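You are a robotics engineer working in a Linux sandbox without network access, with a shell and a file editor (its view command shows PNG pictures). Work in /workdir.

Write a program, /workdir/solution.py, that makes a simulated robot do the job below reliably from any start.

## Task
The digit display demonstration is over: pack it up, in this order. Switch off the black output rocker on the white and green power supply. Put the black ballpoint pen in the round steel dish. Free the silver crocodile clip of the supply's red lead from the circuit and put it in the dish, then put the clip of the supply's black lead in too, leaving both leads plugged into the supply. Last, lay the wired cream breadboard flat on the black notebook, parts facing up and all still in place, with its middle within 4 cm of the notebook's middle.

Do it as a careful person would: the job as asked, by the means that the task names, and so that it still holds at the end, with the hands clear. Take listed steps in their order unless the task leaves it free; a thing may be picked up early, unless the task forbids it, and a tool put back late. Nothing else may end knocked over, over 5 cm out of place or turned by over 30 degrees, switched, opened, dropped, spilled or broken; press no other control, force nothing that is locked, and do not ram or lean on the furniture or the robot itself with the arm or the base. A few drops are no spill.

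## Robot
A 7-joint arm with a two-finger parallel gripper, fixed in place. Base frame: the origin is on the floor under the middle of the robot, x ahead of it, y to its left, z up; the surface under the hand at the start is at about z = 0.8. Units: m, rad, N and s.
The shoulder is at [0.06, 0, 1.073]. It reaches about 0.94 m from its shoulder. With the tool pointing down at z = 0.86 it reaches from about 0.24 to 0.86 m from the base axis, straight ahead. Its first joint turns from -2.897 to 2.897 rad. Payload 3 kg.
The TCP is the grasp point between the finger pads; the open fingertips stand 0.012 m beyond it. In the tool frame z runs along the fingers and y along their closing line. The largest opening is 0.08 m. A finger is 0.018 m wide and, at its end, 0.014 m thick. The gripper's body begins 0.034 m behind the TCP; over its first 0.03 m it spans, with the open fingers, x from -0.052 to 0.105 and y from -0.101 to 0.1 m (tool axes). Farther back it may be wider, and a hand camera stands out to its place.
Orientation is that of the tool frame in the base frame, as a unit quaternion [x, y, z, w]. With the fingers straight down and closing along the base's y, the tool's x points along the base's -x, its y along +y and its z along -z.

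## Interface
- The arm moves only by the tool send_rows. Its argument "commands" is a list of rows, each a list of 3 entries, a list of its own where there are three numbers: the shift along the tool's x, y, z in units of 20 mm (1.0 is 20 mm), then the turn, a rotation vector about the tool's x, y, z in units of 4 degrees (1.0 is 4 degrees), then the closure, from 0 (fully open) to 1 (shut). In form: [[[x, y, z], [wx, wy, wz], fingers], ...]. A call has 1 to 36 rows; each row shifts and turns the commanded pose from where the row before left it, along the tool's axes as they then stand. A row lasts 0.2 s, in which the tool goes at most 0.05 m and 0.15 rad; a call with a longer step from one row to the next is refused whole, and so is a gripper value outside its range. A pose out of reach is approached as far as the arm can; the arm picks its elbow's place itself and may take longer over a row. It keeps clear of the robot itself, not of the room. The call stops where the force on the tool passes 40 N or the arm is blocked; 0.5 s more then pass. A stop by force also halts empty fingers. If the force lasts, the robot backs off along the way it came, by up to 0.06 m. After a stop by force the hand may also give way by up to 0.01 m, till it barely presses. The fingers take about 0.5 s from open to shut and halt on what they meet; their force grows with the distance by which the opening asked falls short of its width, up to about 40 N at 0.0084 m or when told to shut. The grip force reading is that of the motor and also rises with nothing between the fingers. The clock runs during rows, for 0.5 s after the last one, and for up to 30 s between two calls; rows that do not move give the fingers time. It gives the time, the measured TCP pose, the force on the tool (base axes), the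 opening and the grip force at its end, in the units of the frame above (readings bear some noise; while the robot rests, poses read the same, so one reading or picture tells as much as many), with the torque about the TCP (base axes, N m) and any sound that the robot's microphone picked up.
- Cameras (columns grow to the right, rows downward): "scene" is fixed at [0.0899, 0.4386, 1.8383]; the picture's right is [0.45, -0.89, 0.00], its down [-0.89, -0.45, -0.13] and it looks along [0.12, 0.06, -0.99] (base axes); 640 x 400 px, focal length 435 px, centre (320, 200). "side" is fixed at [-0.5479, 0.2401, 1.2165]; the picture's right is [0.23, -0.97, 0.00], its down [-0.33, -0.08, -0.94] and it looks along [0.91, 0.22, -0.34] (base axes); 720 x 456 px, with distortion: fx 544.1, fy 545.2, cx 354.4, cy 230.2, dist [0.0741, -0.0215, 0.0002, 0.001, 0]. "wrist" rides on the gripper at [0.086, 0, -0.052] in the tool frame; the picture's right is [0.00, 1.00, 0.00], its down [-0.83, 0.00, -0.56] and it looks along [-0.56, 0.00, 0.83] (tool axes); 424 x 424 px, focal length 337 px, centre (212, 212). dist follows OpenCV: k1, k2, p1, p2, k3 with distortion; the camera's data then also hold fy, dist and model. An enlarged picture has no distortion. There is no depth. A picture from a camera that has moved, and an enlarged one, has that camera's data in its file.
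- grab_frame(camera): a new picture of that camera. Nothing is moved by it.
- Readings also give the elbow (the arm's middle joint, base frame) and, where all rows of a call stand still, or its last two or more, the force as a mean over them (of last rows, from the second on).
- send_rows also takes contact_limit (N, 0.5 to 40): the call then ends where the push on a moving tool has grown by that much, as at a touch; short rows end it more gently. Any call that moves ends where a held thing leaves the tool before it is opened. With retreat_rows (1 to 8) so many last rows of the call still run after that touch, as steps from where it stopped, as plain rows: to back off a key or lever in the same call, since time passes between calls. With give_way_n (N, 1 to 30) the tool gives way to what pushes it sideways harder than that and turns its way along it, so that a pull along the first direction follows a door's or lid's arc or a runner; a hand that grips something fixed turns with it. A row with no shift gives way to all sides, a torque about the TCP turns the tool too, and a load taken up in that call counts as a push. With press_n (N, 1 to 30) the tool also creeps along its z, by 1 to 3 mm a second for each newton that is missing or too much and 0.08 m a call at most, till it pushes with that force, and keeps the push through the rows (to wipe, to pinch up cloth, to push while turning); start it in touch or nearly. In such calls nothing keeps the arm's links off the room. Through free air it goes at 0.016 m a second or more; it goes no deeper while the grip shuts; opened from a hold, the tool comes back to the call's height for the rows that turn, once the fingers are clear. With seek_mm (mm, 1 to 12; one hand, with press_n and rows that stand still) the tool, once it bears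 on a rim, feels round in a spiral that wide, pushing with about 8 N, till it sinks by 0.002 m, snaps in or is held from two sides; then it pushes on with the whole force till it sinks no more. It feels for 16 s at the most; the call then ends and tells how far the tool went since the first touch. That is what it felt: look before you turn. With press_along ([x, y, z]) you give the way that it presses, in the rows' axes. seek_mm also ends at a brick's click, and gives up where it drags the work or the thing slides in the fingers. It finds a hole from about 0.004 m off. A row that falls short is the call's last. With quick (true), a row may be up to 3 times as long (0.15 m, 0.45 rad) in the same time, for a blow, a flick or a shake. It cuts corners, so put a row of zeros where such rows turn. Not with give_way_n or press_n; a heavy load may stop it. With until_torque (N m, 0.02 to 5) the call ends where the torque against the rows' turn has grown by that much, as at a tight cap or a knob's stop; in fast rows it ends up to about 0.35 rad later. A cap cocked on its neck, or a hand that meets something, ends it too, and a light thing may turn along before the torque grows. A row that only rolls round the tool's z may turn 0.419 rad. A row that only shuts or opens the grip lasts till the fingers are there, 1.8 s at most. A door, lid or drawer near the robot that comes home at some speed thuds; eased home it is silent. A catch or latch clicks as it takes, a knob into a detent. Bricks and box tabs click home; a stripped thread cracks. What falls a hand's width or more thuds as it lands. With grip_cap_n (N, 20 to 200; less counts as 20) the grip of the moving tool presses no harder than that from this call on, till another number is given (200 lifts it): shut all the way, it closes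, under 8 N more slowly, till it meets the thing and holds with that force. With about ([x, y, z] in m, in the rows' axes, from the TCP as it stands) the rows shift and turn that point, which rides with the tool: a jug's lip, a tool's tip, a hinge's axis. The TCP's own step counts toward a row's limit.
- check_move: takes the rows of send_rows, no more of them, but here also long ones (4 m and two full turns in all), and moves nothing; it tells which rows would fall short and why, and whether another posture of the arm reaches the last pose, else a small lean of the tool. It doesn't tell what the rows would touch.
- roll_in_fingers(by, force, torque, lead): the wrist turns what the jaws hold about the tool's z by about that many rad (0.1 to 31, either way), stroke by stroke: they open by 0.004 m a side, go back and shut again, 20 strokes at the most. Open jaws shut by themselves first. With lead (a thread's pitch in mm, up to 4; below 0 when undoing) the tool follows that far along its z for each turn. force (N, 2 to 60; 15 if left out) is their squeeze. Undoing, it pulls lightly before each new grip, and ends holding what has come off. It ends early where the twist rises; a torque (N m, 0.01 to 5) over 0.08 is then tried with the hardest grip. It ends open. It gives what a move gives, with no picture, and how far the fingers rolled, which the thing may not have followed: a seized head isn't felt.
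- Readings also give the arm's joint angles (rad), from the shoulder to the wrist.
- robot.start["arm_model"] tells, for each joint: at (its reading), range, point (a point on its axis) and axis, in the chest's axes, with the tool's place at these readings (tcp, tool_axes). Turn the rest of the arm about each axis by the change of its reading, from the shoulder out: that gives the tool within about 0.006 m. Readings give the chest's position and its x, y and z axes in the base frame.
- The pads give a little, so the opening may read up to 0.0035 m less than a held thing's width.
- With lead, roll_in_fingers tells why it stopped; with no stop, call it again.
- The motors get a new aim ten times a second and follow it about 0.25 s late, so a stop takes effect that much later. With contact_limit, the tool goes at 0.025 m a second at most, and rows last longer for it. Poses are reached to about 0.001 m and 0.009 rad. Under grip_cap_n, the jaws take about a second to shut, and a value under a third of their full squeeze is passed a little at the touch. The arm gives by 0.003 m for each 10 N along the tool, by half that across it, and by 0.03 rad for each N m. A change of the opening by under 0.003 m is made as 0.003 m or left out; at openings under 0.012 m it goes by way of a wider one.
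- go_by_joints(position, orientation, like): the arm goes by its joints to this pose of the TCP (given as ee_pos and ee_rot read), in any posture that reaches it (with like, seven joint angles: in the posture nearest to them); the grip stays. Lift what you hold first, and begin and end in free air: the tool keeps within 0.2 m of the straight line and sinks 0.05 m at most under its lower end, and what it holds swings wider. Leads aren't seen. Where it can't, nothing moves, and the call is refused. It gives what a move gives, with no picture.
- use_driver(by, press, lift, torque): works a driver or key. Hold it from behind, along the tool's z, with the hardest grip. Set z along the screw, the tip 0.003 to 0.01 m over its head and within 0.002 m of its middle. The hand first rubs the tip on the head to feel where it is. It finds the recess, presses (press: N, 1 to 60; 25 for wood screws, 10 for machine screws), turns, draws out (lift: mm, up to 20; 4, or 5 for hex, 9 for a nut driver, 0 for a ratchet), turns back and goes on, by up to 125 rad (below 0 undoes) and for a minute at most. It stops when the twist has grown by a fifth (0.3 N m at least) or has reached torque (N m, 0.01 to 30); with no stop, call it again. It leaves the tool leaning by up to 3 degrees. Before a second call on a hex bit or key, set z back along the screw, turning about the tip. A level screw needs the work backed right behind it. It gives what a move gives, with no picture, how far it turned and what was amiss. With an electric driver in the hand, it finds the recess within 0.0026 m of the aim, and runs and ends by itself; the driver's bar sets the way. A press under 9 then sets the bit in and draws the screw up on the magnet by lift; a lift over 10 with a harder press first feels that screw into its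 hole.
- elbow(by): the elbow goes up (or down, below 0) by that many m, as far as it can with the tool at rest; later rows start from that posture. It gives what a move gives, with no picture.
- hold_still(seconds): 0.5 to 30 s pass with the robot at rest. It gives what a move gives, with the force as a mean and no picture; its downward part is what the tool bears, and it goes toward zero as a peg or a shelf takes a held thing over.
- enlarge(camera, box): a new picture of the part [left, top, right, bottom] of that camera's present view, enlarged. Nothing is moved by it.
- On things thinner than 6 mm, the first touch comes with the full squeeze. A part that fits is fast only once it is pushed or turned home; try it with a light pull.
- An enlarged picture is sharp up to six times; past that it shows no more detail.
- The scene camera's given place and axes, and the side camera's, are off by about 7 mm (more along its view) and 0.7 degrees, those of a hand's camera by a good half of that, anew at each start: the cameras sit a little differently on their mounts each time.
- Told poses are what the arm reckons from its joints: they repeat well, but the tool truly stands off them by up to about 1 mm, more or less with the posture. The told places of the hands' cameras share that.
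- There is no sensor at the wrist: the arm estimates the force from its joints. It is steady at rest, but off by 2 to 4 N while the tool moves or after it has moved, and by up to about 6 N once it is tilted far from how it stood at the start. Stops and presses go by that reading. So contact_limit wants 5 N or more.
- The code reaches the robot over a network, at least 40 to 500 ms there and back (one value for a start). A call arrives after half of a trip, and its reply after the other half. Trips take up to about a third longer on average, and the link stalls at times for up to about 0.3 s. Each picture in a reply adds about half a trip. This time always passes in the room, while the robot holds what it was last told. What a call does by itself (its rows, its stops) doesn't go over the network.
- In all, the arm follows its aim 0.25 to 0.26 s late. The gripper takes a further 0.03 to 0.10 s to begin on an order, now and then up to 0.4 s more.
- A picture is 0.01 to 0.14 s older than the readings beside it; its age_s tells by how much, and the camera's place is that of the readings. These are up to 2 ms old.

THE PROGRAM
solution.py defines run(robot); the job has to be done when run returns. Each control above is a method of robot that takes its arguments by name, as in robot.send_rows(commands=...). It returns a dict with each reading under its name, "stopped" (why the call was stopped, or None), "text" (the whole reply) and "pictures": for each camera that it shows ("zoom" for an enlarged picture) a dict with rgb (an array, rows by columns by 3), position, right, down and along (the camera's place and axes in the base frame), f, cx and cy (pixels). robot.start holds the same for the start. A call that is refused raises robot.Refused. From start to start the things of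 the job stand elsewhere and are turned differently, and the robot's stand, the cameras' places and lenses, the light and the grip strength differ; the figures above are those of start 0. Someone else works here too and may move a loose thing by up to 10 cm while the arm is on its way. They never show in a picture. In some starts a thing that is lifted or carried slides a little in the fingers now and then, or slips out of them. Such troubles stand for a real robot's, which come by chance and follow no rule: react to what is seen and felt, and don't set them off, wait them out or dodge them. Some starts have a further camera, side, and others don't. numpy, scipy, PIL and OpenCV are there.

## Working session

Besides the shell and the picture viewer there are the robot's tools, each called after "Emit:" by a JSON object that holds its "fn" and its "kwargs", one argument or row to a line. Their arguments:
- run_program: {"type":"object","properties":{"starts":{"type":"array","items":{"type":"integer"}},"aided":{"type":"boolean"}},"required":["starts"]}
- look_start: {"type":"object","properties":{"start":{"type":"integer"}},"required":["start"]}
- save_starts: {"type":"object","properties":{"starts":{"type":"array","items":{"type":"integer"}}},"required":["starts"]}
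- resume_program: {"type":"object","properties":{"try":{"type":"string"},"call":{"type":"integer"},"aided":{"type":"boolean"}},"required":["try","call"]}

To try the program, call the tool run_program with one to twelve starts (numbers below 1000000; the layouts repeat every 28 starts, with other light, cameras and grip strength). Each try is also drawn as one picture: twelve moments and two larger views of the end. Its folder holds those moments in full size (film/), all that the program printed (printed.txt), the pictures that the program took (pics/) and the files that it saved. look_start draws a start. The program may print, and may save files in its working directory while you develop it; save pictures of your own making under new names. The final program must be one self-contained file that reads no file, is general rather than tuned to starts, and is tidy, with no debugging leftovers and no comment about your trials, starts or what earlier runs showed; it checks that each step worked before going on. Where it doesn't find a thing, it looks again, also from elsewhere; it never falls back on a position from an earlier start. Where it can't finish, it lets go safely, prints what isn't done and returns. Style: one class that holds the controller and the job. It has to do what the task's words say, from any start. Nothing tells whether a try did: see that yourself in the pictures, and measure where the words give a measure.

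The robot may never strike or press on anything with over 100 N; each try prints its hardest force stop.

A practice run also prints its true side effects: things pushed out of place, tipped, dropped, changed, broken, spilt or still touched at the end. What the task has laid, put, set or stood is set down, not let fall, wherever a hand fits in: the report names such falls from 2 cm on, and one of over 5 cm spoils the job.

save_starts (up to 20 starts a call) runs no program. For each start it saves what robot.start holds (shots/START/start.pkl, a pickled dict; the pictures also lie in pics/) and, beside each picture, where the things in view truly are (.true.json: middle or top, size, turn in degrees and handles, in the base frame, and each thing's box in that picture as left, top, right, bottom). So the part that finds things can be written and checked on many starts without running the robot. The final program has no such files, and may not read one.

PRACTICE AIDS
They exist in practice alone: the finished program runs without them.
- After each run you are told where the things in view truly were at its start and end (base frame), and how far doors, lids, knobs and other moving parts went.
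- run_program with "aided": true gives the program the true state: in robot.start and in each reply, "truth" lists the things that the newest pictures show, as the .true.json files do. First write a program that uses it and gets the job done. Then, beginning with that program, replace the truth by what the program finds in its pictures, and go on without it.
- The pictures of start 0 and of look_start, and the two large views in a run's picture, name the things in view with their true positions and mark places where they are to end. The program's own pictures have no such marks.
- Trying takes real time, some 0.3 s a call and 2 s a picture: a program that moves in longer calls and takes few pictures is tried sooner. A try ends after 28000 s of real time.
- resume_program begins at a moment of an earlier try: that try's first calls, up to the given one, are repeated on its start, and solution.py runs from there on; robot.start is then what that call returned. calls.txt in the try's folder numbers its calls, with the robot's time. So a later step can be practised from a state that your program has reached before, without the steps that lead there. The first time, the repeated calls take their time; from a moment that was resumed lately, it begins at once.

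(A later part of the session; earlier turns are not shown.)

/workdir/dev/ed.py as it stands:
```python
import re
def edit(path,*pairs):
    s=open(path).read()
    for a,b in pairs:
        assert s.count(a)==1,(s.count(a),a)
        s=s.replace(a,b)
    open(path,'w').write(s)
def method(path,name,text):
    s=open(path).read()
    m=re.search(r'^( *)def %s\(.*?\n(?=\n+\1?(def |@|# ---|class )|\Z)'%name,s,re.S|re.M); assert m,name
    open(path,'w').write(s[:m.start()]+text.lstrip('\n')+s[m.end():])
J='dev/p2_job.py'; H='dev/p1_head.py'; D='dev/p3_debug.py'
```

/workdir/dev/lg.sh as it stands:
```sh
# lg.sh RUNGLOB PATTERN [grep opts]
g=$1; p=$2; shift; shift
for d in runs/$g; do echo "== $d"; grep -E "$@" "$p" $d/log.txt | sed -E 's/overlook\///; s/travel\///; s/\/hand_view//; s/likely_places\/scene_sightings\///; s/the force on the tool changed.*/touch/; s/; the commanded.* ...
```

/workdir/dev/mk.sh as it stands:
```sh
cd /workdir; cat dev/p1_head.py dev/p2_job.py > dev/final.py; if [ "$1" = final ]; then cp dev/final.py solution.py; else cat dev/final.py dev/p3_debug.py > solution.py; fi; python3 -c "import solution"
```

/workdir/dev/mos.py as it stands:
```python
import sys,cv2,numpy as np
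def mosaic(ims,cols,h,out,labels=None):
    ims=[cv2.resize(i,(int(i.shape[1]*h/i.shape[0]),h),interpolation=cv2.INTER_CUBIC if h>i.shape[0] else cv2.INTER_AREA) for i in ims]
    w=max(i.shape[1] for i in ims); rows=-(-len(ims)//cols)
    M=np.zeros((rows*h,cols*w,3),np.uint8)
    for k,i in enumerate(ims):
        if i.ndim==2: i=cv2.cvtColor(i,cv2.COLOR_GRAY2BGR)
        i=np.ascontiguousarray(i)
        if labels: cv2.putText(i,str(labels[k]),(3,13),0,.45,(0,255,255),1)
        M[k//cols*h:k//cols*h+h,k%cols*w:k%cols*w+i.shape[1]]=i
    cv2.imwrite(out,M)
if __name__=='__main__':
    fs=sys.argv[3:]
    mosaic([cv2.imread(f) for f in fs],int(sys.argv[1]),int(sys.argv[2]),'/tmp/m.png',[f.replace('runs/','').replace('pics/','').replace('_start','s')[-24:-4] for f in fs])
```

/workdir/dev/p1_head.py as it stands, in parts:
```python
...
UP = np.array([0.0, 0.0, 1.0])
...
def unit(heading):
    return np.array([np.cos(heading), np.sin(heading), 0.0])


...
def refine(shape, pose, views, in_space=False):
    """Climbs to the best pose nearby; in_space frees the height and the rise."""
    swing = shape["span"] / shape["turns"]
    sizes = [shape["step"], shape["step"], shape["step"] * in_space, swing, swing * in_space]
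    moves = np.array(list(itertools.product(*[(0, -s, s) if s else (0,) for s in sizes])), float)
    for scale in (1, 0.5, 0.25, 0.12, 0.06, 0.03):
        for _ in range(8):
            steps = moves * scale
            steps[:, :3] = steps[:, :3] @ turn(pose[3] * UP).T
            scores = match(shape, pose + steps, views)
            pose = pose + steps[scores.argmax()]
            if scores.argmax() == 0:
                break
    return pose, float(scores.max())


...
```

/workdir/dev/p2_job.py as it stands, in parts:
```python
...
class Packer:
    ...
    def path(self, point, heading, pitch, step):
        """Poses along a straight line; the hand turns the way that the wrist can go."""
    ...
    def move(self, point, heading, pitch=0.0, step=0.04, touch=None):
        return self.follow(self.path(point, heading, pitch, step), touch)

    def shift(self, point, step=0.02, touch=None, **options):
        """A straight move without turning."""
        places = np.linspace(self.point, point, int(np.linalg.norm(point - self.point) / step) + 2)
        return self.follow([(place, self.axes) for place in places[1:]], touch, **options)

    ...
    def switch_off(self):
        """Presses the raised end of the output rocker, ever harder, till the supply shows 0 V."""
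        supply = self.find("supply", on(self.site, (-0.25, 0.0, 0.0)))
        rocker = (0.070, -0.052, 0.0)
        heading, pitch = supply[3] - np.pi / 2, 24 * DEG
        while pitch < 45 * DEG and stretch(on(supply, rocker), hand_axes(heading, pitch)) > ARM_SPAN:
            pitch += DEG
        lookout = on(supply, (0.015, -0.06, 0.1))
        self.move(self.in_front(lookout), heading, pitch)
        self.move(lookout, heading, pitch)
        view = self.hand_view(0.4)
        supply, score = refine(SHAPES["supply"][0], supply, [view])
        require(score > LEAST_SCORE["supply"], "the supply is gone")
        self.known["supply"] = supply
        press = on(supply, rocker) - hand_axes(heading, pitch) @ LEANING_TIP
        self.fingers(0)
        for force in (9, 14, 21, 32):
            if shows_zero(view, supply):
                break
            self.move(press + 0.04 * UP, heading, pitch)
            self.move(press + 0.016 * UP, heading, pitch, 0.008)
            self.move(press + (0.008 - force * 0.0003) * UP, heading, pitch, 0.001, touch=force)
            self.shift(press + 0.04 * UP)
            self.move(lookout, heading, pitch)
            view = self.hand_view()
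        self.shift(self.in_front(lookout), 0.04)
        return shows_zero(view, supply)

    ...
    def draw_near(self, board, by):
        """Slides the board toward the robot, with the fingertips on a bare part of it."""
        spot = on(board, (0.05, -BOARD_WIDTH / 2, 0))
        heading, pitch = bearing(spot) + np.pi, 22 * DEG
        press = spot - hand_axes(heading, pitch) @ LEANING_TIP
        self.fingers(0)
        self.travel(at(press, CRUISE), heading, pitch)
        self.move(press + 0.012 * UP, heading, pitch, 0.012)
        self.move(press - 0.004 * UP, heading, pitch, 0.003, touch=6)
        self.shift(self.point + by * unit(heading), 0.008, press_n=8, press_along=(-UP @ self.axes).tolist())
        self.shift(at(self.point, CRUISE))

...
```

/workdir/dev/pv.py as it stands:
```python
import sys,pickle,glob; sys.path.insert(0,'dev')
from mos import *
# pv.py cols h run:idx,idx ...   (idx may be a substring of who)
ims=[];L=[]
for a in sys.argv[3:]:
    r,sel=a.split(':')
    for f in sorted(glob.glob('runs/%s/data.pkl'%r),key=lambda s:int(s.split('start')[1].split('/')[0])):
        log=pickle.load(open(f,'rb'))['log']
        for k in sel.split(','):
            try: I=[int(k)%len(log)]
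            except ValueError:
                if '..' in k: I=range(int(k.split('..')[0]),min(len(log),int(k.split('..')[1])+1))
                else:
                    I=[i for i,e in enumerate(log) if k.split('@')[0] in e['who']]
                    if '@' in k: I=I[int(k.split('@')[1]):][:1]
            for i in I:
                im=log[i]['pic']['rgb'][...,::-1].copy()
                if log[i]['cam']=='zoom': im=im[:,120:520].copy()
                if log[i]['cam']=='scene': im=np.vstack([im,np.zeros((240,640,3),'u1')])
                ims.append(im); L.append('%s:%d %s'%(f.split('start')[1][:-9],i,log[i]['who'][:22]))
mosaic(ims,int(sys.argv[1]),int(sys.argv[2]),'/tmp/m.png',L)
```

```bash
cd /workdir && python3 - <<'E'
import sys; sys.path.insert(0,'dev')
from ed import *
edit(J,("self.move(press + 0.016 * UP, heading, pitch, 0.008)","self.move(press + 0.015 * UP, heading, pitch, 0.008)"),
 ("heading, pitch, 0.001, touch=force)","heading, pitch, 0.0004, touch=force)"),
 ("""        self.shift(self.point + by * unit(heading), 0.008, press_n=8, press_along=(-UP @ self.axes).tolist())
""","""        down = (-UP @ self.axes).tolist()
        self.shift(self.point + by * unit(heading), 0.008, press_n=8, press_along=down)
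"""),
 ("""        for _ in range(8):
            try:""","""        for _ in range(10):
            try:"""))
E
sh dev/mk.sh
```

```text
(no output)
```

Emit:
{"fn": "run_program", "kwargs": {
  "starts": [142,144,149,153,154,156,157],
  "aided": true
}}

```text
start 142: the program ran to its end; ended at 378 s after 221 calls; force stops 0; side effects: none; picture: runs/023_start142/film.png
truly, at the start (base frame, m): supply output switch middle [0.625, 0.569, 0.87], turned to 10.0 degrees (shut -10.0, open 10.0); ballpoint pen middle [0.701, 0.229, 0.811], turned -122.0 degrees; steel parts dish middle [0.37, 0.207, 0.821], turned -20.0 degrees; red lead alligator clip middle [0.647, 0.255, 0.803], turned -59.0 degrees; black lead alligator clip middle [0.45, 0.532, 0.806], turned -86.0 degrees; wired breadboard middle [0.765, 0.292, 0.804], turned -45.0 degrees; notebook middle [0.682, -0.085, 0.806], turned 130.0 degrees; pliers middle [0.259, 0.701, 0.808], turned 35.0 degrees; black supply lead middle [0.467, 0.533, 0.836]
truly, at the end (base frame, m): supply output switch middle [0.625, 0.569, 0.87], turned to -10.0 degrees (shut -10.0, open 10.0); ballpoint pen middle [0.369, 0.201, 0.83], turned -116.0 degrees; steel parts dish middle [0.37, 0.207, 0.821], turned -20.0 degrees; red lead alligator clip middle [0.401, 0.188, 0.823], turned 166.0 degrees; black lead alligator clip middle [0.353, 0.235, 0.828], turned 154.0 degrees; wired breadboard middle [0.679, -0.083, 0.817], turned 34.0 degrees; notebook middle [0.682, -0.085, 0.806], turned 130.0 degrees; bit eight jumper middle [0.678, -0.085, 0.83], turned 34.0 degrees; bit four jumper middle [0.674, -0.086, 0.829], turned 34.0 degrees; segment e resistor middle [0.645, -0.082, 0.828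], turned 35.0 degrees; segment d resistor middle [0.65, -0.085, 0.827], turned 34.0 degrees; bit two jumper middle [0.674, -0.086, 0.826], turned 34.0 degrees; segment c resistor middle [0.65, -0.08, 0.826], turned 34.0 degrees; tall unused rail jumper middle [0.702, -0.075, 0.826], turned 34.0 degrees; segment e jumper middle [0.659, -0.048, 0.828], turned 34.0 degrees; bit one jumper middle [0.682, -0.082, 0.823], turned 34.0 degrees
truly, parts that move: supply output switch turns from -10 (shut) to 10 (open) degrees: 10 at the start, -10 to 10 on the way, -10 at the end; red lead clip jaw turns from 0 (shut) to 21 (open) degrees: 0.1 at the start, -2.2 to 15.4 on the way, -2.2 at the end; pen click button slides from 0 (shut) to 6 (open) mm: -0 at the start, -0 to -0 on the way, -0 at the end; black lead clip jaw turns from 0 (shut) to 21 (open) degrees: -2.2 at the start, -2.2 to -2.2 on the way, -2.2 at the end; supply mains switch turns from -10 (shut) to 10 (open) degrees: 10 at the start, 10 to 10 on the way, 10 at the end; voltage selector turns from 0 (shut) to 160 (open) degrees: 80 at the start, 80 to 80 on the way, 80 at the end; current limit selector turns from 0 (shut) to 120 (open) degrees: 80 at the start, 80 to 80 on the way, 80 at the end; bench lamp head turns from 0 (shut) to 45 (open) degrees: -0 at the start, -0 to -0 on the way, -0 at the end
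Trying again: the black lead is caught
All packed up.

start 144: the program ran to its end; ended at 320 s after 191 calls; force stops 0; side effects: none; picture: runs/023_start144/film.png
truly, at the start (base frame, m): supply output switch middle [0.555, 0.569, 0.87], turned to 10.0 degrees (shut -10.0, open 10.0); ballpoint pen middle [0.63, 0.229, 0.811], turned -122.0 degrees; steel parts dish middle [0.293, 0.267, 0.821], turned 18.0 degrees; red lead alligator clip middle [0.576, 0.255, 0.803], turned -59.0 degrees; black lead alligator clip middle [0.429, 0.513, 0.806], turned -146.0 degrees; wired breadboard middle [0.695, 0.292, 0.804], turned -45.0 degrees; notebook middle [0.67, -0.112, 0.806], turned -135.0 degrees; pen click button middle [0.593, 0.171, 0.804], slid to -0.0 (shut 0.0, open 0.006); red lead clip jaw middle [0.597, 0.261, 0.804], turned to 0.1 degrees (shut 0.0, open 21.0); red supply lead middle [0.441, 0.425, 0.813]; ten-way switch block middle [0.656, 0.293, 0.81], turned -45.0 degrees; black lead clip jaw middle [0.436, 0.492, 0.804], turned to -2.2 degrees (shut 0.0, open 21.0); bit eight jumper middle [0.692, 0.292, 0.817], turned -45.0 degrees; bit four jumper middle [0.691, 0.296, 0.816], turned -45.0 degrees; bit two jumper middle [0.691, 0.296, 0.813], turned -45.0 degrees; bit one jumper middle [0.696, 0.289, 0.81], turned -45.0 degrees
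truly, at the end (base frame, m): supply output switch middle [0.554, 0.568, 0.87], turned to -10.0 degrees (shut -10.0, open 10.0); ballpoint pen middle [0.295, 0.26, 0.829], turned -121.0 degrees; steel parts dish middle [0.294, 0.266, 0.821], turned 18.0 degrees; red lead alligator clip middle [0.322, 0.241, 0.818], turned 156.0 degrees; black lead alligator clip middle [0.272, 0.282, 0.821], turned 150.0 degrees; wired breadboard middle [0.667, -0.116, 0.817], turned -45.0 degrees; notebook middle [0.67, -0.112, 0.806], turned -135.0 degrees; bit eight jumper middle [0.664, -0.115, 0.83], turned -45.0 degrees; bit four jumper middle [0.663, -0.111, 0.829], turned -45.0 degrees; segment e resistor middle [0.66, -0.083, 0.828], turned -45.0 degrees; segment d resistor middle [0.659, -0.088, 0.827], turned -45.0 degrees; bit two jumper middle [0.662, -0.112, 0.826], turned -45.0 degrees; segment c resistor middle [0.664, -0.087, 0.826], turned -45.0 degrees; tall unused rail jumper middle [0.678, -0.137, 0.826], turned -45.0 degrees; segment e jumper middle [0.697, -0.09, 0.828], turned -45.0 degrees; bit one jumper middle [0.668, -0.119, 0.823], turned -45.0 degrees
truly, parts that move: supply output switch turns from -10 (shut) to 10 (open) degrees: 10 at the start, -10 to 10 on the way, -10 at the end; pen click button slides from 0 (shut) to 6 (open) mm: -0 at the start, -0 to -0 on the way, -0 at the end; red lead clip jaw turns from 0 (shut) to 21 (open) degrees: 0.1 at the start, -2.2 to 12.5 on the way, -2.2 at the end; black lead clip jaw turns from 0 (shut) to 21 (open) degrees: -2.2 at the start, -2.2 to 11.9 on the way, -2.2 at the end; supply mains switch turns from -10 (shut) to 10 (open) degrees: 10 at the start, 10 to 10 on the way, 10 at the end; current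 limit selector turns from 0 (shut) to 120 (open) degrees: 80 at the start, 80 to 80 on the way, 80 at the end; voltage selector turns from 0 (shut) to 160 (open) degrees: 80 at the start, 80 to 80 on the way, 80 at the end; bench lamp head turns from 0 (shut) to 45 (open) degrees: -0 at the start, -0 to -0 on the way, -0 at the end
All packed up.

start 149: the program ran to its end; ended at 387 s after 226 calls; force stops 1, the hardest at 40 N; side effects: black lead alligator clip was let fall 3 cm into its place; picture: runs/023_start149/film.png
truly, at the start (base frame, m): supply output switch middle [0.04, 0.794, 0.87], turned to 10.0 degrees (shut -10.0, open 10.0); ballpoint pen middle [0.334, 0.608, 0.811], turned -77.0 degrees; steel parts dish middle [0.082, 0.349, 0.821], turned -7.0 degrees; red lead alligator clip middle [0.277, 0.588, 0.803], turned -14.0 degrees; black lead alligator clip middle [0.077, 0.724, 0.804], turned -118.0 degrees; wired breadboard middle [0.335, 0.698, 0.804], turned 0.0 degrees; notebook middle [0.601, 0.372, 0.806], turned -136.0 degrees; pen click button middle [0.349, 0.541, 0.804], slid to -0.0 (shut 0.0, open 0.006); calculator clear key middle [0.541, 0.541, 0.816], slid to -0.0 (shut 0.0, open 0.002); calculator zero key middle [0.564, 0.541, 0.816], slid to -0.0 (shut 0.0, open 0.002); calculator one key middle [0.541, 0.564, 0.816], slid to -0.0 (shut 0.0, open 0.002); calculator two key middle [0.564, 0.564, 0.816], slid to -0.0 (shut 0.0, open 0.002); calculator equals key middle [0.587, 0.541, 0.816], slid to -0.0 (shut 0.0, open 0.002); calculator four key middle [0.541, 0.586, 0.816], slid to -0.0 (shut 0.0, open 0.002); red lead clip jaw middle [0.288, 0.607, 0.804], turned to 0.0 degrees (shut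 0.0, open 21.0); large unused loop jumper middle [0.363, 0.651, 0.813], turned 0.0 degrees
truly, at the end (base frame, m): supply output switch middle [0.04, 0.794, 0.87], turned to -10.0 degrees (shut -10.0, open 10.0); ballpoint pen middle [0.082, 0.346, 0.829], turned -76.0 degrees; steel parts dish middle [0.082, 0.349, 0.821], turned -7.0 degrees; red lead alligator clip middle [0.118, 0.359, 0.822], turned -157.0 degrees; black lead alligator clip middle [0.011, 0.463, 0.807], turned -121.0 degrees; wired breadboard middle [0.601, 0.371, 0.817], turned -42.0 degrees; notebook middle [0.601, 0.372, 0.806], turned -136.0 degrees; bit eight jumper middle [0.599, 0.372, 0.83], turned -42.0 degrees; bit four jumper middle [0.597, 0.376, 0.829], turned -42.0 degrees; segment e resistor middle [0.594, 0.404, 0.828], turned -42.0 degrees; segment d resistor middle [0.593, 0.399, 0.827], turned -42.0 degrees; bit two jumper middle [0.597, 0.375, 0.826], turned -42.0 degrees; segment c resistor middle [0.597, 0.4, 0.826], turned -42.0 degrees; segment e jumper middle [0.63, 0.398, 0.828], turned -42.0 degrees; tall unused rail jumper middle [0.614, 0.351, 0.826], turned -42.0 degrees; bit one jumper middle [0.603, 0.368, 0.823], turned -42.0 degrees
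truly, parts that move: supply output switch turns from -10 (shut) to 10 (open) degrees: 10 at the start, -10 to 10 on the way, -10 at the end; pen click button slides from 0 (shut) to 6 (open) mm: -0 at the start, -0 to -0 on the way, -0 at the end; calculator clear key slides from 0 (shut) to 2 (open) mm: -0 at the start, -0 to -0 on the way, -0 at the end; calculator zero key slides from 0 (shut) to 2 (open) mm: -0 at the start, -0 to -0 on the way, -0 at the end; calculator one key slides from 0 (shut) to 2 (open) mm: -0 at the start, -0 to -0 on the way, -0 at the end; calculator two key slides from 0 (shut) to 2 (open) mm: -0 at the start, -0 to -0 on the way, -0 at the end; calculator equals key slides from 0 (shut) to 2 (open) mm: -0 at the start, -0 to -0 on the way, -0 at the end; calculator four key slides from 0 (shut) to 2 (open) mm: -0 at the start, -0 to -0 on the way, -0 at the end
Trying again: the black clip slipped out
Trying again: the board slipped out
Trying again: the way down to the board is blocked
All packed up.

start 153: the program ran to its end; ended at 419 s after 210 calls; force stops 1, the hardest at 40 N; side effects: none; picture: runs/023_start153/film.png
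truly, at the start (base frame, m): supply output switch middle [0.14, 0.794, 0.87], turned to 10.0 degrees (shut -10.0, open 10.0); ballpoint pen middle [0.434, 0.608, 0.811], turned -77.0 degrees; steel parts dish middle [0.205, 0.34, 0.821], turned -2.0 degrees; red lead alligator clip middle [0.377, 0.588, 0.803], turned -14.0 degrees; black lead alligator clip middle [0.288, 0.585, 0.804], turned -80.0 degrees; wired breadboard middle [0.435, 0.698, 0.804], turned 0.0 degrees; notebook middle [0.378, 0.365, 0.806], turned -3.0 degrees
truly, at the end (base frame, m): supply output switch middle [0.14, 0.794, 0.87], turned to -10.0 degrees (shut -10.0, open 10.0); ballpoint pen middle [0.209, 0.335, 0.829], turned -73.0 degrees; steel parts dish middle [0.205, 0.34, 0.821], turned -2.0 degrees; red lead alligator clip middle [0.243, 0.344, 0.821], turned -150.0 degrees; black lead alligator clip middle [0.183, 0.325, 0.821], turned -149.0 degrees; wired breadboard middle [0.381, 0.364, 0.817], turned -90.0 degrees; notebook middle [0.378, 0.365, 0.806], turned -3.0 degrees; bit eight jumper middle [0.38, 0.366, 0.83], turned -90.0 degrees; bit four jumper middle [0.382, 0.37, 0.829], turned -90.0 degrees; segment e resistor middle [0.401, 0.392, 0.828], turned -90.0 degrees; segment d resistor middle [0.396, 0.389, 0.827], turned -90.0 degrees; bit two jumper middle [0.381, 0.37, 0.826], turned -90.0 degrees; segment c resistor middle [0.4, 0.386, 0.826], turned -90.0 degrees; tall unused rail jumper middle [0.375, 0.341, 0.826], turned -90.0 degrees; segment e jumper middle [0.421, 0.361, 0.828], turned -90.0 degrees; bit one jumper middle [0.38, 0.361, 0.823], turned -90.0 degrees
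truly, parts that move: supply output switch turns from -10 (shut) to 10 (open) degrees: 10 at the start, -10 to 10 on the way, -10 at the end; pen click button slides from 0 (shut) to 6 (open) mm: -0 at the start, -0 to -0 on the way, -0 at the end; red lead clip jaw turns from 0 (shut) to 21 (open) degrees: 0 at the start, -2.2 to 11.2 on the way, -2.2 at the end; black lead clip jaw turns from 0 (shut) to 21 (open) degrees: -2.2 at the start, -2.2 to 15.5 on the way, -2.2 at the end; supply mains switch turns from -10 (shut) to 10 (open) degrees: 10 at the start, 10 to 10 on the way, 10 at the end; voltage selector turns from 0 (shut) to 160 (open) degrees: 80 at the start, 80 to 80 on the way, 80 at the end; current limit selector turns from 0 (shut) to 120 (open) degrees: 80 at the start, 80 to 80 on the way, 80 at the end; bench lamp head turns from 0 (shut) to 45 (open) degrees: -0 at the start, -0 to -0 on the way, -0 at the end
All packed up.

start 154: the program ran to its end; ended at 375 s after 225 calls; force stops 1, the hardest at 40 N; side effects: none; picture: runs/023_start154/film.png
truly, at the start (base frame, m): supply output switch middle [0.09, 0.844, 0.87], turned to 10.0 degrees (shut -10.0, open 10.0); ballpoint pen middle [0.384, 0.658, 0.811], turned -77.0 degrees; steel parts dish middle [0.095, 0.413, 0.821], turned -105.0 degrees; red lead alligator clip middle [0.327, 0.638, 0.803], turned -14.0 degrees; black lead alligator clip middle [0.032, 0.723, 0.804], turned 141.0 degrees; wired breadboard middle [0.385, 0.748, 0.804], turned 0.0 degrees; notebook middle [0.639, 0.425, 0.806], turned -9.0 degrees
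truly, at the end (base frame, m): supply output switch middle [0.09, 0.844, 0.87], turned to -10.0 degrees (shut -10.0, open 10.0); ballpoint pen middle [0.098, 0.41, 0.829], turned -80.0 degrees; steel parts dish middle [0.095, 0.413, 0.821], turned -105.0 degrees; red lead alligator clip middle [0.13, 0.416, 0.818], turned -158.0 degrees; black lead alligator clip middle [0.065, 0.409, 0.82], turned -167.0 degrees; wired breadboard middle [0.641, 0.426, 0.817], turned 77.0 degrees; notebook middle [0.639, 0.425, 0.806], turned -9.0 degrees; bit eight jumper middle [0.642, 0.424, 0.83], turned 77.0 degrees; bit four jumper middle [0.639, 0.42, 0.829], turned 77.0 degrees; segment e resistor middle [0.616, 0.403, 0.828], turned 77.0 degrees; segment d resistor middle [0.621, 0.405, 0.827], turned 77.0 degrees; bit two jumper middle [0.64, 0.42, 0.826], turned 77.0 degrees; segment c resistor middle [0.618, 0.409, 0.826], turned 77.0 degrees; tall unused rail jumper middle [0.653, 0.447, 0.826], turned 77.0 degrees; segment e jumper middle [0.603, 0.438, 0.828], turned 77.0 degrees; bit one jumper middle [0.643, 0.429, 0.823], turned 77.0 degrees
truly, parts that move: supply output switch turns from -10 (shut) to 10 (open) degrees: 10 at the start, -10 to 10 on the way, -10 at the end; pen click button slides from 0 (shut) to 6 (open) mm: -0 at the start, -0 to -0 on the way, -0 at the end; red lead clip jaw turns from 0 (shut) to 21 (open) degrees: 0 at the start, -2.2 to 10.5 on the way, -2.2 at the end; number five slide switch slides from 0 (shut) to 2 (open) mm: -0 at the start, -0 to -0 on the way, -0 at the end; number six slide switch slides from 0 (shut) to 2 (open) mm: -0 at the start, -0 to -0 on the way, -0 at the end; number seven slide switch slides from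 0 (shut) to 2 (open) mm: -0 at the start, -0 to -0 on the way, -0 at the end; number eight slide switch slides from 0 (shut) to 2 (open) mm: -0 at the start, -0 to -0 on the way, -0 at the end; number nine slide switch slides from 0 (shut) to 2 (open) mm: -0 at the start, -0 to -0 on the way, -0 at the end
Trying again: the black clip slipped out
All packed up.

start 156: the program ran to its end; ended at 432 s after 213 calls; force stops 1, the hardest at 40 N; side effects: none; picture: runs/023_start156/film.png
truly, at the start (base frame, m): supply output switch middle [0.09, 0.844, 0.87], turned to 10.0 degrees (shut -10.0, open 10.0); ballpoint pen middle [0.384, 0.658, 0.811], turned -77.0 degrees; steel parts dish middle [0.058, 0.448, 0.821], turned 4.0 degrees; red lead alligator clip middle [0.327, 0.638, 0.803], turned -14.0 degrees; black lead alligator clip middle [0.245, 0.607, 0.805], turned 5.0 degrees; wired breadboard middle [0.385, 0.748, 0.804], turned 0.0 degrees; notebook middle [0.586, 0.378, 0.806], turned 71.0 degrees; pliers middle [-0.262, 0.68, 0.808], turned 80.0 degrees
truly, at the end (base frame, m): supply output switch middle [0.09, 0.844, 0.87], turned to -10.0 degrees (shut -10.0, open 10.0); ballpoint pen middle [0.064, 0.443, 0.829], turned -84.0 degrees; steel parts dish middle [0.058, 0.448, 0.821], turned 4.0 degrees; red lead alligator clip middle [0.097, 0.446, 0.818], turned -167.0 degrees; black lead alligator clip middle [0.031, 0.448, 0.824], turned -164.0 degrees; wired breadboard middle [0.587, 0.38, 0.817], turned -15.0 degrees; notebook middle [0.586, 0.378, 0.806], turned 71.0 degrees; bit eight jumper middle [0.585, 0.379, 0.83], turned -15.0 degrees; bit four jumper middle [0.581, 0.382, 0.829], turned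 -15.0 degrees; segment e resistor middle [0.565, 0.406, 0.828], turned -15.0 degrees; segment d resistor middle [0.567, 0.4, 0.827], turned -15.0 degrees; bit two jumper middle [0.581, 0.382, 0.826], turned -15.0 degrees; segment c resistor middle [0.57, 0.403, 0.826], turned -15.0 degrees; tall unused rail jumper middle [0.608, 0.368, 0.826], turned -15.0 degrees; segment e jumper middle [0.6, 0.417, 0.828], turned -15.0 degrees; bit one jumper middle [0.59, 0.378, 0.823], turned -15.0 degrees
truly, parts that move: supply output switch turns from -10 (shut) to 10 (open) degrees: 10 at the start, -10 to 10 on the way, -10 at the end; red lead clip jaw turns from 0 (shut) to 21 (open) degrees: 0 at the start, -2.2 to 11 on the way, -2.2 at the end; pen click button slides from 0 (shut) to 6 (open) mm: -0 at the start, -0 to -0 on the way, -0 at the end; supply mains switch turns from -10 (shut) to 10 (open) degrees: 10 at the start, 10 to 10 on the way, 10 at the end; current limit selector turns from 0 (shut) to 120 (open) degrees: 80 at the start, 80 to 80 on the way, 80 at the end; voltage selector turns from 0 (shut) to 160 (open) degrees: 80 at the start, 80 to 80 on the way, 80 at the end; black lead clip jaw turns from 0 (shut) to 21 (open) degrees: -2.2 at the start, -2.2 to 10.8 on the way, -2.2 at the end; bench lamp head turns from 0 (shut) to 45 (open) degrees: -0 at the start, -0 to -0 on the way, -0 at the end
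All packed up.

start 157: the program ran to its end; ended at 327 s after 192 calls; force stops 0; side effects: none; picture: runs/023_start157/film.png
truly, at the start (base frame, m): supply output switch middle [0.04, 0.844, 0.87], turned to 10.0 degrees (shut -10.0, open 10.0); ballpoint pen middle [0.334, 0.658, 0.811], turned -77.0 degrees; steel parts dish middle [-0.006, 0.448, 0.821], turned 75.0 degrees; red lead alligator clip middle [0.277, 0.638, 0.803], turned -14.0 degrees; black lead alligator clip middle [0.048, 0.717, 0.804], turned -156.0 degrees; wired breadboard middle [0.335, 0.748, 0.804], turned 0.0 degrees; notebook middle [0.492, 0.416, 0.806], turned 170.0 degrees
truly, at the end (base frame, m): supply output switch middle [0.04, 0.844, 0.87], turned to -10.0 degrees (shut -10.0, open 10.0); ballpoint pen middle [-0.004, 0.445, 0.829], turned -86.0 degrees; steel parts dish middle [-0.006, 0.448, 0.821], turned 75.0 degrees; red lead alligator clip middle [0.031, 0.442, 0.818], turned -168.0 degrees; black lead alligator clip middle [-0.034, 0.449, 0.821], turned -177.0 degrees; wired breadboard middle [0.493, 0.416, 0.817], turned 76.0 degrees; notebook middle [0.492, 0.416, 0.806], turned 171.0 degrees; bit eight jumper middle [0.493, 0.414, 0.83], turned 76.0 degrees; bit four jumper middle [0.491, 0.41, 0.829], turned 76.0 degrees; segment e resistor middle [0.467, 0.394, 0.828], turned 76.0 degrees; segment d resistor middle [0.473, 0.396, 0.827], turned 76.0 degrees; bit two jumper middle [0.491, 0.41, 0.826], turned 76.0 degrees; segment c resistor middle [0.469, 0.399, 0.826], turned 76.0 degrees; tall unused rail jumper middle [0.505, 0.437, 0.826], turned 76.0 degrees; segment e jumper middle [0.455, 0.429, 0.828], turned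 76.0 degrees; bit one jumper middle [0.494, 0.419, 0.823], turned 76.0 degrees
truly, parts that move: supply output switch turns from -10 (shut) to 10 (open) degrees: 10 at the start, -10 to 10 on the way, -10 at the end; pen click button slides from 0 (shut) to 6 (open) mm: -0 at the start, -0 to -0 on the way, -0 at the end; red lead clip jaw turns from 0 (shut) to 21 (open) degrees: 0 at the start, -2.2 to 14 on the way, -2.2 at the end; supply mains switch turns from -10 (shut) to 10 (open) degrees: 10 at the start, 10 to 10 on the way, 10 at the end; voltage selector turns from 0 (shut) to 160 (open) degrees: 80 at the start, 80 to 80 on the way, 80 at the end; current limit selector turns from 0 (shut) to 120 (open) degrees: 80 at the start, 80 to 80 on the way, 80 at the end; bench lamp head turns from 0 (shut) to 45 (open) degrees: -0 at the start, -0 to -0 on the way, -0 at the end; black lead clip jaw turns from 0 (shut) to 21 (open) degrees: -2.2 at the start, -2.2 to 11.4 on the way, -2.2 at the end
All packed up.
```

```bash
cd /workdir && sh dev/lg.sh '023_*' 'passed its limit' ; sh dev/lg.sh '023_start149' '.' | grep -n "Trying" ; sh dev/lg.sh '023_start149' 'black clip slipped' -B22 -A95 | grep -v "PIC" 
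```

```text
== runs/023_start142
== runs/023_start144
== runs/023_start149
32 switch_off/move [0.0408 0.7868 0.8869] h-91 F [ 2.3 0.3 -1.1] w 0.0001 stopped in row 24: the force on the tool passed its limit at 40 N (the readi
== runs/023_start153
34 switch_off/move [0.1408 0.7834 0.8852] h-90 F [-0.4 0.8 0.7] w 0.0 stopped in row 26: the force on the tool passed its limit at 40 N (the readings 
== runs/023_start154
29 switch_off/move [0.0921 0.8362 0.8858] h-90 F [ 0.1 1. -0.3] w 0.0 stopped in row 21: the force on the tool passed its limit at 40 N (the readings 
== runs/023_start156
37 switch_off/move [0.0918 0.8353 0.8847] h-90 F [-0.8 0.4 -0.3] w 0.0 stopped in row 32: the force on the tool passed its limit at 40 N (the readings
== runs/023_start157
220:## Trying again: the black clip slipped out
266:## Trying again: the board slipped out
289:## Trying again: the way down to the board is blocked
== runs/023_start149
134 stow_clip/take_clip/examine/examine/move [-0.1712 0.4618 0.8824] h127 F [ 1. 1. -0.4] w 0.08 q1.7,0.3 
 search black clip [0.96, 0.96, 0.91, 0.91] [-0.1719 0.4617 0.8045 4.4967]
 search black clip [0.9, 0.89, 0.88, 0.82] [-0.166 0.4546 0.8185 4.4893]
 search black clip [0.85, 0.84, 0.79, 0.79] [-0.1628 0.4422 0.8325 4.4506]
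 search black clip [0.78, 0.78, 0.71, 0.7] [-0.1574 0.437 0.8445 4.4412]
 examined black clip [-0.1715 0.4619 0.8052 4.5417 0.088 ] 0.96 err [0.1 0.5 1.2]
## grip black clip [-0.1715 0.4619 0.8052 4.5417 0.088 ] -1 0.003 -4 0 0
136 stow_clip/take_clip/fingers [-0.1713 0.4617 0.8823] h127 F [ 1.1 1. -0.5] w 0.026 q1.7,0.3 
137 stow_clip/take_clip/grasp/move [-0.1752 0.4599 0.8827] h-104 F [ 1. 0. -1.2] w 0.026 q1.4,0.6 
138 stow_clip/take_clip/grasp/move [-0.1759 0.4592 0.833 ] h-104 F [ 1.1 0.7 -0.3] w 0.026 q1.5,0.5 
139 stow_clip/take_clip/grasp/move [-0.1747 0.4594 0.8132] h-104 F [ 1.6 0.5 -0.2] w 0.026 q1.5,0.5 
140 stow_clip/take_clip/grasp/fingers [-0.1746 0.4595 0.8136] h-104 F [ 1.7 0.9 -0.3] w 0.0058 q1.5,0.5 
 TRUE black clip [-0.173, 0.462, 0.804] -> [-0.174, 0.463, 0.816] 176.0 1
141 stow_clip/take_clip/shift [-0.1753 0.4599 0.8259] h-104 F [ 2.7 1.1 -1.4] w 0.0058 q1.5,0.5 
 TRUE black clip [-0.174, 0.463, 0.816] -> [-0.17, 0.484, 0.816] 176.0 1
142 stow_clip/take_clip/shift [-0.1723 0.4816 0.8262] h-104 F [ 1. 0.6 -1.4] w 0.0058 q1.5,0.5 
 TRUE black clip [-0.17, 0.484, 0.816] -> [-0.17, 0.484, 0.86] 176.0 1
143 stow_clip/take_clip/shift [-0.1717 0.4814 0.8702] h-104 F [ 1.6 0.1 -0.8] w 0.0058 q1.4,0.6 
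144 stow_clip/take_clip/shift [-0.1717 0.4816 0.8702] h-104 F [ 1.5 0.1 -0.7] w 0.0058 q1.4,0.6 
 TRUE black clip [-0.17, 0.484, 0.86] -> [0.01, 0.462, 0.807] -119.0 32
145 stow_clip/move [0.0186 0.4677 0.8698] h-76 F [ 1.7 0.6 -1.4] w 0.0 stopped in row 5: the held thing left the tool
## Trying again: the black clip slipped out
146 let_go/release/fingers [0.0185 0.4676 0.8698] h-76 F [ 1.7 0.6 -1.2] w 0.02 q1.0,0.6 
147 let_go/release/shift [0.0181 0.4673 0.8819] h-76 F [ 2.1 0.8 -1.3] w 0.02 q1.0,0.7 
148 stow_clip/in_dish/find/fingers [0.0181 0.4673 0.8818] h-76 F [ 2. 0.8 -1.3] w 0.08 q1.0,0.7 
149 stow_clip/in_dish/find/move [0.0828 0.3496 0.9595] h89 F [ 0.2 1.3 -1. ] w 0.08 q0.8,0.8 
150 stow_clip/in_dish/find/straighten [0.0826 0.3493 0.9596] h89 F [ 0.7 1.8 -1. ] w 0.08 q1.4,0.1 
 search dish [0.88, 0.88, 0.88, 0.88] [0.0831 0.3505 0.842 0.]
152 stow_clip/in_dish/move [0.0833 0.3503 0.9599] h89 F [ 1.5 0.9 -1.4] w 0.08 q1.4,0.1 
 search stowed black [0.84, 0.8, 0.79, 0.77] [0.0778 0.3681 0.8225 5.0203]
154 keep_dish_filled/stow_pen/in_dish/find/move [0.0833 0.3513 0.9597] h90 F [ 1.7 0.9 -1.7] w 0.08 q1.4,0.1 
 search dish [0.88, 0.88, 0.88, 0.88] [0.0818 0.3497 0.842 0.]
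156 keep_dish_filled/stow_pen/in_dish/move [0.0813 0.3495 0.9598] h90 F [ 1.5 1.1 -0.6] w 0.08 q1.4,0.1 
 search pen [0.87, 0.86, 0.79, 0.77] [0.0826 0.3469 0.826 1.8347]
158 keep_dish_filled/stow_clip/in_dish/find/move [0.0825 0.3491 0.9601] h90 F [ 1.7 1.4 -0.2] w 0.08 q1.4,0.1 
 search dish [0.88, 0.88, 0.88, 0.88] [0.0834 0.3503 0.842 0.]
160 keep_dish_filled/stow_clip/in_dish/move [0.0823 0.3504 0.96 ] h90 F [1.9 0.4 0.1] w 0.08 q1.4,0.1 
 search stowed red [1.0, 1.0, 0.75, 0.64] [0.1184 0.3594 0.8225 5.0454]
162 keep_dish_filled/stow_clip/in_dish/find/move [0.0842 0.3504 0.9603] h90 F [ 0.6 0.9 -0.2] w 0.08 q1.4,0.1 
 search dish [0.88, 0.88, 0.88, 0.88] [0.0821 0.3495 0.842 0.]
164 keep_dish_filled/stow_clip/in_dish/move [0.0815 0.3492 0.9599] h90 F [ 2. 0.2 -1. ] w 0.08 q1.4,0.1 
 search stowed black [0.84, 0.8, 0.79, 0.77] [0.0797 0.3628 0.8225 5.0171]
 search notebook [0.95, 0.95, 0.95, 0.95] [0.5987 0.3794 0.813 2.351]
167 shelve_board/find/move [0.5999 0.3799 1.0479] h90 F [ 0.9 -0.4 -0.2] w 0.08 q0.9,-0.3 
 search notebook [0.97, 0.97, 0.97, 0.97] [ 0.6008 0.3719 0.813 -0.8116]
169 shelve_board/find/move [0.3341 0.5594 0.9985] h89 F [2.7 0. 0.4] w 0.08 q1.1,-0.1 
 search board [0.87, 0.87, 0.63, 0.58] [ 0.3355 0.7 0.8085 -0.0118]
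171 shelve_board/move [0.3991 0.5597 0.8813] h-1 F [ 2.1 -0.2 -1.6] w 0.08 q1.3,-0.4 
172 shelve_board/move [0.4 0.6715 0.8828] h-0 F [ 2.1 0.3 -1.4] w 0.08 q1.3,-0.3 
 refine [ 0.3345 0.6991 0.8085 -0.0079] 0.89
174 shelve_board/grasp/move [0.3989 0.6715 0.8818] h-0 F [ 3. 0.9 -1.2] w 0.08 q1.3,-0.3 
175 shelve_board/grasp/move [0.4002 0.6719 0.8338] h-0 F [ 2.9 1.5 -0.6] w 0.08 q1.3,-0.3 
176 shelve_board/grasp/move [0.3992 0.6718 0.8132] h-0 F [2.9 2.3 0.7] w 0.08 q1.3,-0.3 
177 shelve_board/grasp/fingers [0.3988 0.6714 0.8132] h-0 F [ 1.1 -1.8 4. ] w 0.0546 q1.3,-0.3 
178 shelve_board/shift [0.3991 0.6714 0.8486] h-0 F [ 0.1 1.2 -0.7] w 0.0 stopped in row 5: the held thing left the tool
## Trying again: the board slipped out
179 let_go/release/fingers [0.399 0.6714 0.8484] h-0 F [ 0.7 1.4 -1. ] w 0.02 q1.3,-0.3 
180 let_go/release/shift [0.3991 0.6711 0.8818] h-0 F [ 1.5 0.3 -1.5] w 0.02 q1.3,-0.3 
181 shelve_board/find/fingers [0.3992 0.6711 0.882 ] h-0 F [ 1.5 0.3 -1.5] w 0.08 q1.3,-0.3 
182 shelve_board/find/shift [0.3977 0.5592 0.8825] h-0 F [ 1.4 1.4 -1. ] w 0.08 q1.3,-0.3 
183 shelve_board/find/move [0.6013 0.3721 1.0502] h90 F [ 1.7 1. -1.2] w 0.08 q0.8,-0.2 
 search notebook [0.96, 0.96, 0.96, 0.8] [0.6006 0.3723 0.813 2.3353]
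185 shelve_board/find/move [0.3982 0.5601 0.9983] h90 F [ 2.2 0.7 -1.8] w 0.08 q1.1,-0.1 
 search board [0.85, 0.85, 0.85, 0.61] [ 0.3359 0.7015 0.8085 -0.0157]
 search board [0.86, 0.86, 0.86, 0.61] [0.3378 0.6881 0.8215 0.0039]
187 shelve_board/find/move [0.3376 0.5595 1. ] h89 F [ 2.3 0.9 -1.9] w 0.08 q1.1,-0.0 
 search board [0.86, 0.86, 0.86, 0.59] [0.3345 0.7009 0.8085 3.1416]
 search board [0.87, 0.87, 0.61, 0.58] [0.3349 0.6885 0.8215 3.1455]
189 shelve_board/move [0.3987 0.5595 0.8822] h0 F [ 1.2 1.4 -0.5] w 0.08 q1.3,-0.3 
190 shelve_board/move [0.4001 0.662 0.8814] h0 F [ 1.8 0.5 -0.8] w 0.08 q1.3,-0.2 
 refine [0.3256 0.7071 0.8215 6.1837] 0.79
192 shelve_board/grasp/move [0.3877 0.6728 0.8817] h-6 F [ 1.8 0.4 -0.8] w 0.08 q1.3,-0.3 
193 shelve_board/grasp/move [0.3875 0.6741 0.8337] h-5 F [ 2.6 -0.3 -0.5] w 0.08 q1.3,-0.3 
194 shelve_board/grasp/move [0.3872 0.6738 0.8217] h-6 F [ 2.3 -0.1 0.2] w 0.0799 stopped in row 5: touch
## Trying again: the way down to the board is blocked
195 let_go/release/fingers [0.3872 0.6738 0.8217] h-6 F [2.6 0. 0.1] w 0.08 q1.3,-0.3 
196 let_go/release/shift [0.3871 0.6737 0.8817] h-6 F [ 2. 0.5 -1.6] w 0.08 q1.3,-0.3 
197 shelve_board/find/shift [0.3855 0.5596 0.882 ] h-6 F [ 1.5 1.5 -0.8] w 0.08 q1.3,-0.3 
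198 shelve_board/find/move [0.6007 0.3723 1.0503] h90 F [ 1.5 0. -0.4] w 0.08 q0.8,-0.2 
 search notebook [0.96, 0.96, 0.96, 0.8] [ 0.6012 0.372 0.813 -0.8063]
200 shelve_board/find/move [0.3343 0.5605 0.9997] h89 F [2. 1.3] w 0.08 q1.1,-0.0 
 search board [0.86, 0.86, 0.86, 0.62] [0.3354 0.7007 0.8085 3.1377]
 search board [0.86, 0.86, 0.61, 0.61] [0.3349 0.688 0.8215 0.0079]
202 shelve_board/move [0.3989 0.5601 0.8815] h-0 F [ 1.7 0.8 -0.8] w 0.08 q1.3,-0.3 
203 shelve_board/move [0.3999 0.6726 0.8821] h-0 F [ 3.2 0.1 -0.4] w 0.08 q1.3,-0.2 
 refine [0.3354 0.6998 0.8085 6.2832] 0.85
205 shelve_board/grasp/move [0.4011 0.6723 0.8817] h0 F [2.5 0.9 0.4] w 0.08 q1.3,-0.2 
206 shelve_board/grasp/move [0.3998 0.6724 0.8341] h0 F [ 3.3 1. -1.1] w 0.08 q1.2,-0.2 
207 shelve_board/grasp/move [0.4005 0.6727 0.8134] h0 F [ 0.9 0.3 -0.4] w 0.0799 q1.2,-0.2 
208 shelve_board/grasp/fingers [0.4005 0.6728 0.8134] h0 F [ 2.4 0.8 -0.7] w 0.0546 q1.2,-0.2 
 TRUE wired breadboard [0.335, 0.7, 0.804] -> [0.335, 0.699, 0.844] 0.0 0
209 shelve_board/shift [0.4007 0.6718 0.8536] h0 F [ 3. 0.4 -3.9] w 0.0546 q1.2,-0.2 
 search notebook [0.95, 0.95, 0.95, 0.95] [ 0.5988 0.3804 0.813 -0.7959]
 TRUE wired breadboard [0.335, 0.699, 0.844] -> [0.519, 0.471, 0.843] -42.0 0
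211 shelve_board/move [0.55 0.4072 0.8519] h-42 F [ 0.7 1.5 -1.9] w 0.0546 q1.1,-0.4 
 search notebook [0.74, 0.74, 0.72, 0.7] [0.5588 0.5691 0.813 0.8395]
```

```bash
cd /workdir && grep -E "PIC" runs/023_start149/log.txt | sed -n '43,56p'; python3 dev/pv.py 2 600 '023_start149:46,-2'
```

```text
155 keep_dish_filled/stow_pen/in_dish/find/overlook/hand_view PIC wrist 42
157 keep_dish_filled/stow_pen/in_dish/overlook/hand_view PIC wrist 43
159 keep_dish_filled/stow_clip/in_dish/find/overlook/hand_view PIC wrist 44
161 keep_dish_filled/stow_clip/in_dish/overlook/hand_view PIC wrist 45
163 keep_dish_filled/stow_clip/in_dish/find/overlook/hand_view PIC wrist 46
165 keep_dish_filled/stow_clip/in_dish/overlook/hand_view PIC wrist 47
166 shelve_board/find/likely_places/scene_sightings/scene_view PIC scene 48
168 shelve_board/find/overlook/hand_view PIC wrist 49
170 shelve_board/find/overlook/hand_view PIC wrist 50
173 shelve_board/hand_view PIC wrist 51
184 shelve_board/find/overlook/hand_view PIC wrist 52
186 shelve_board/find/overlook/hand_view PIC wrist 53
188 shelve_board/find/overlook/hand_view PIC wrist 54
191 shelve_board/hand_view PIC wrist 55
```

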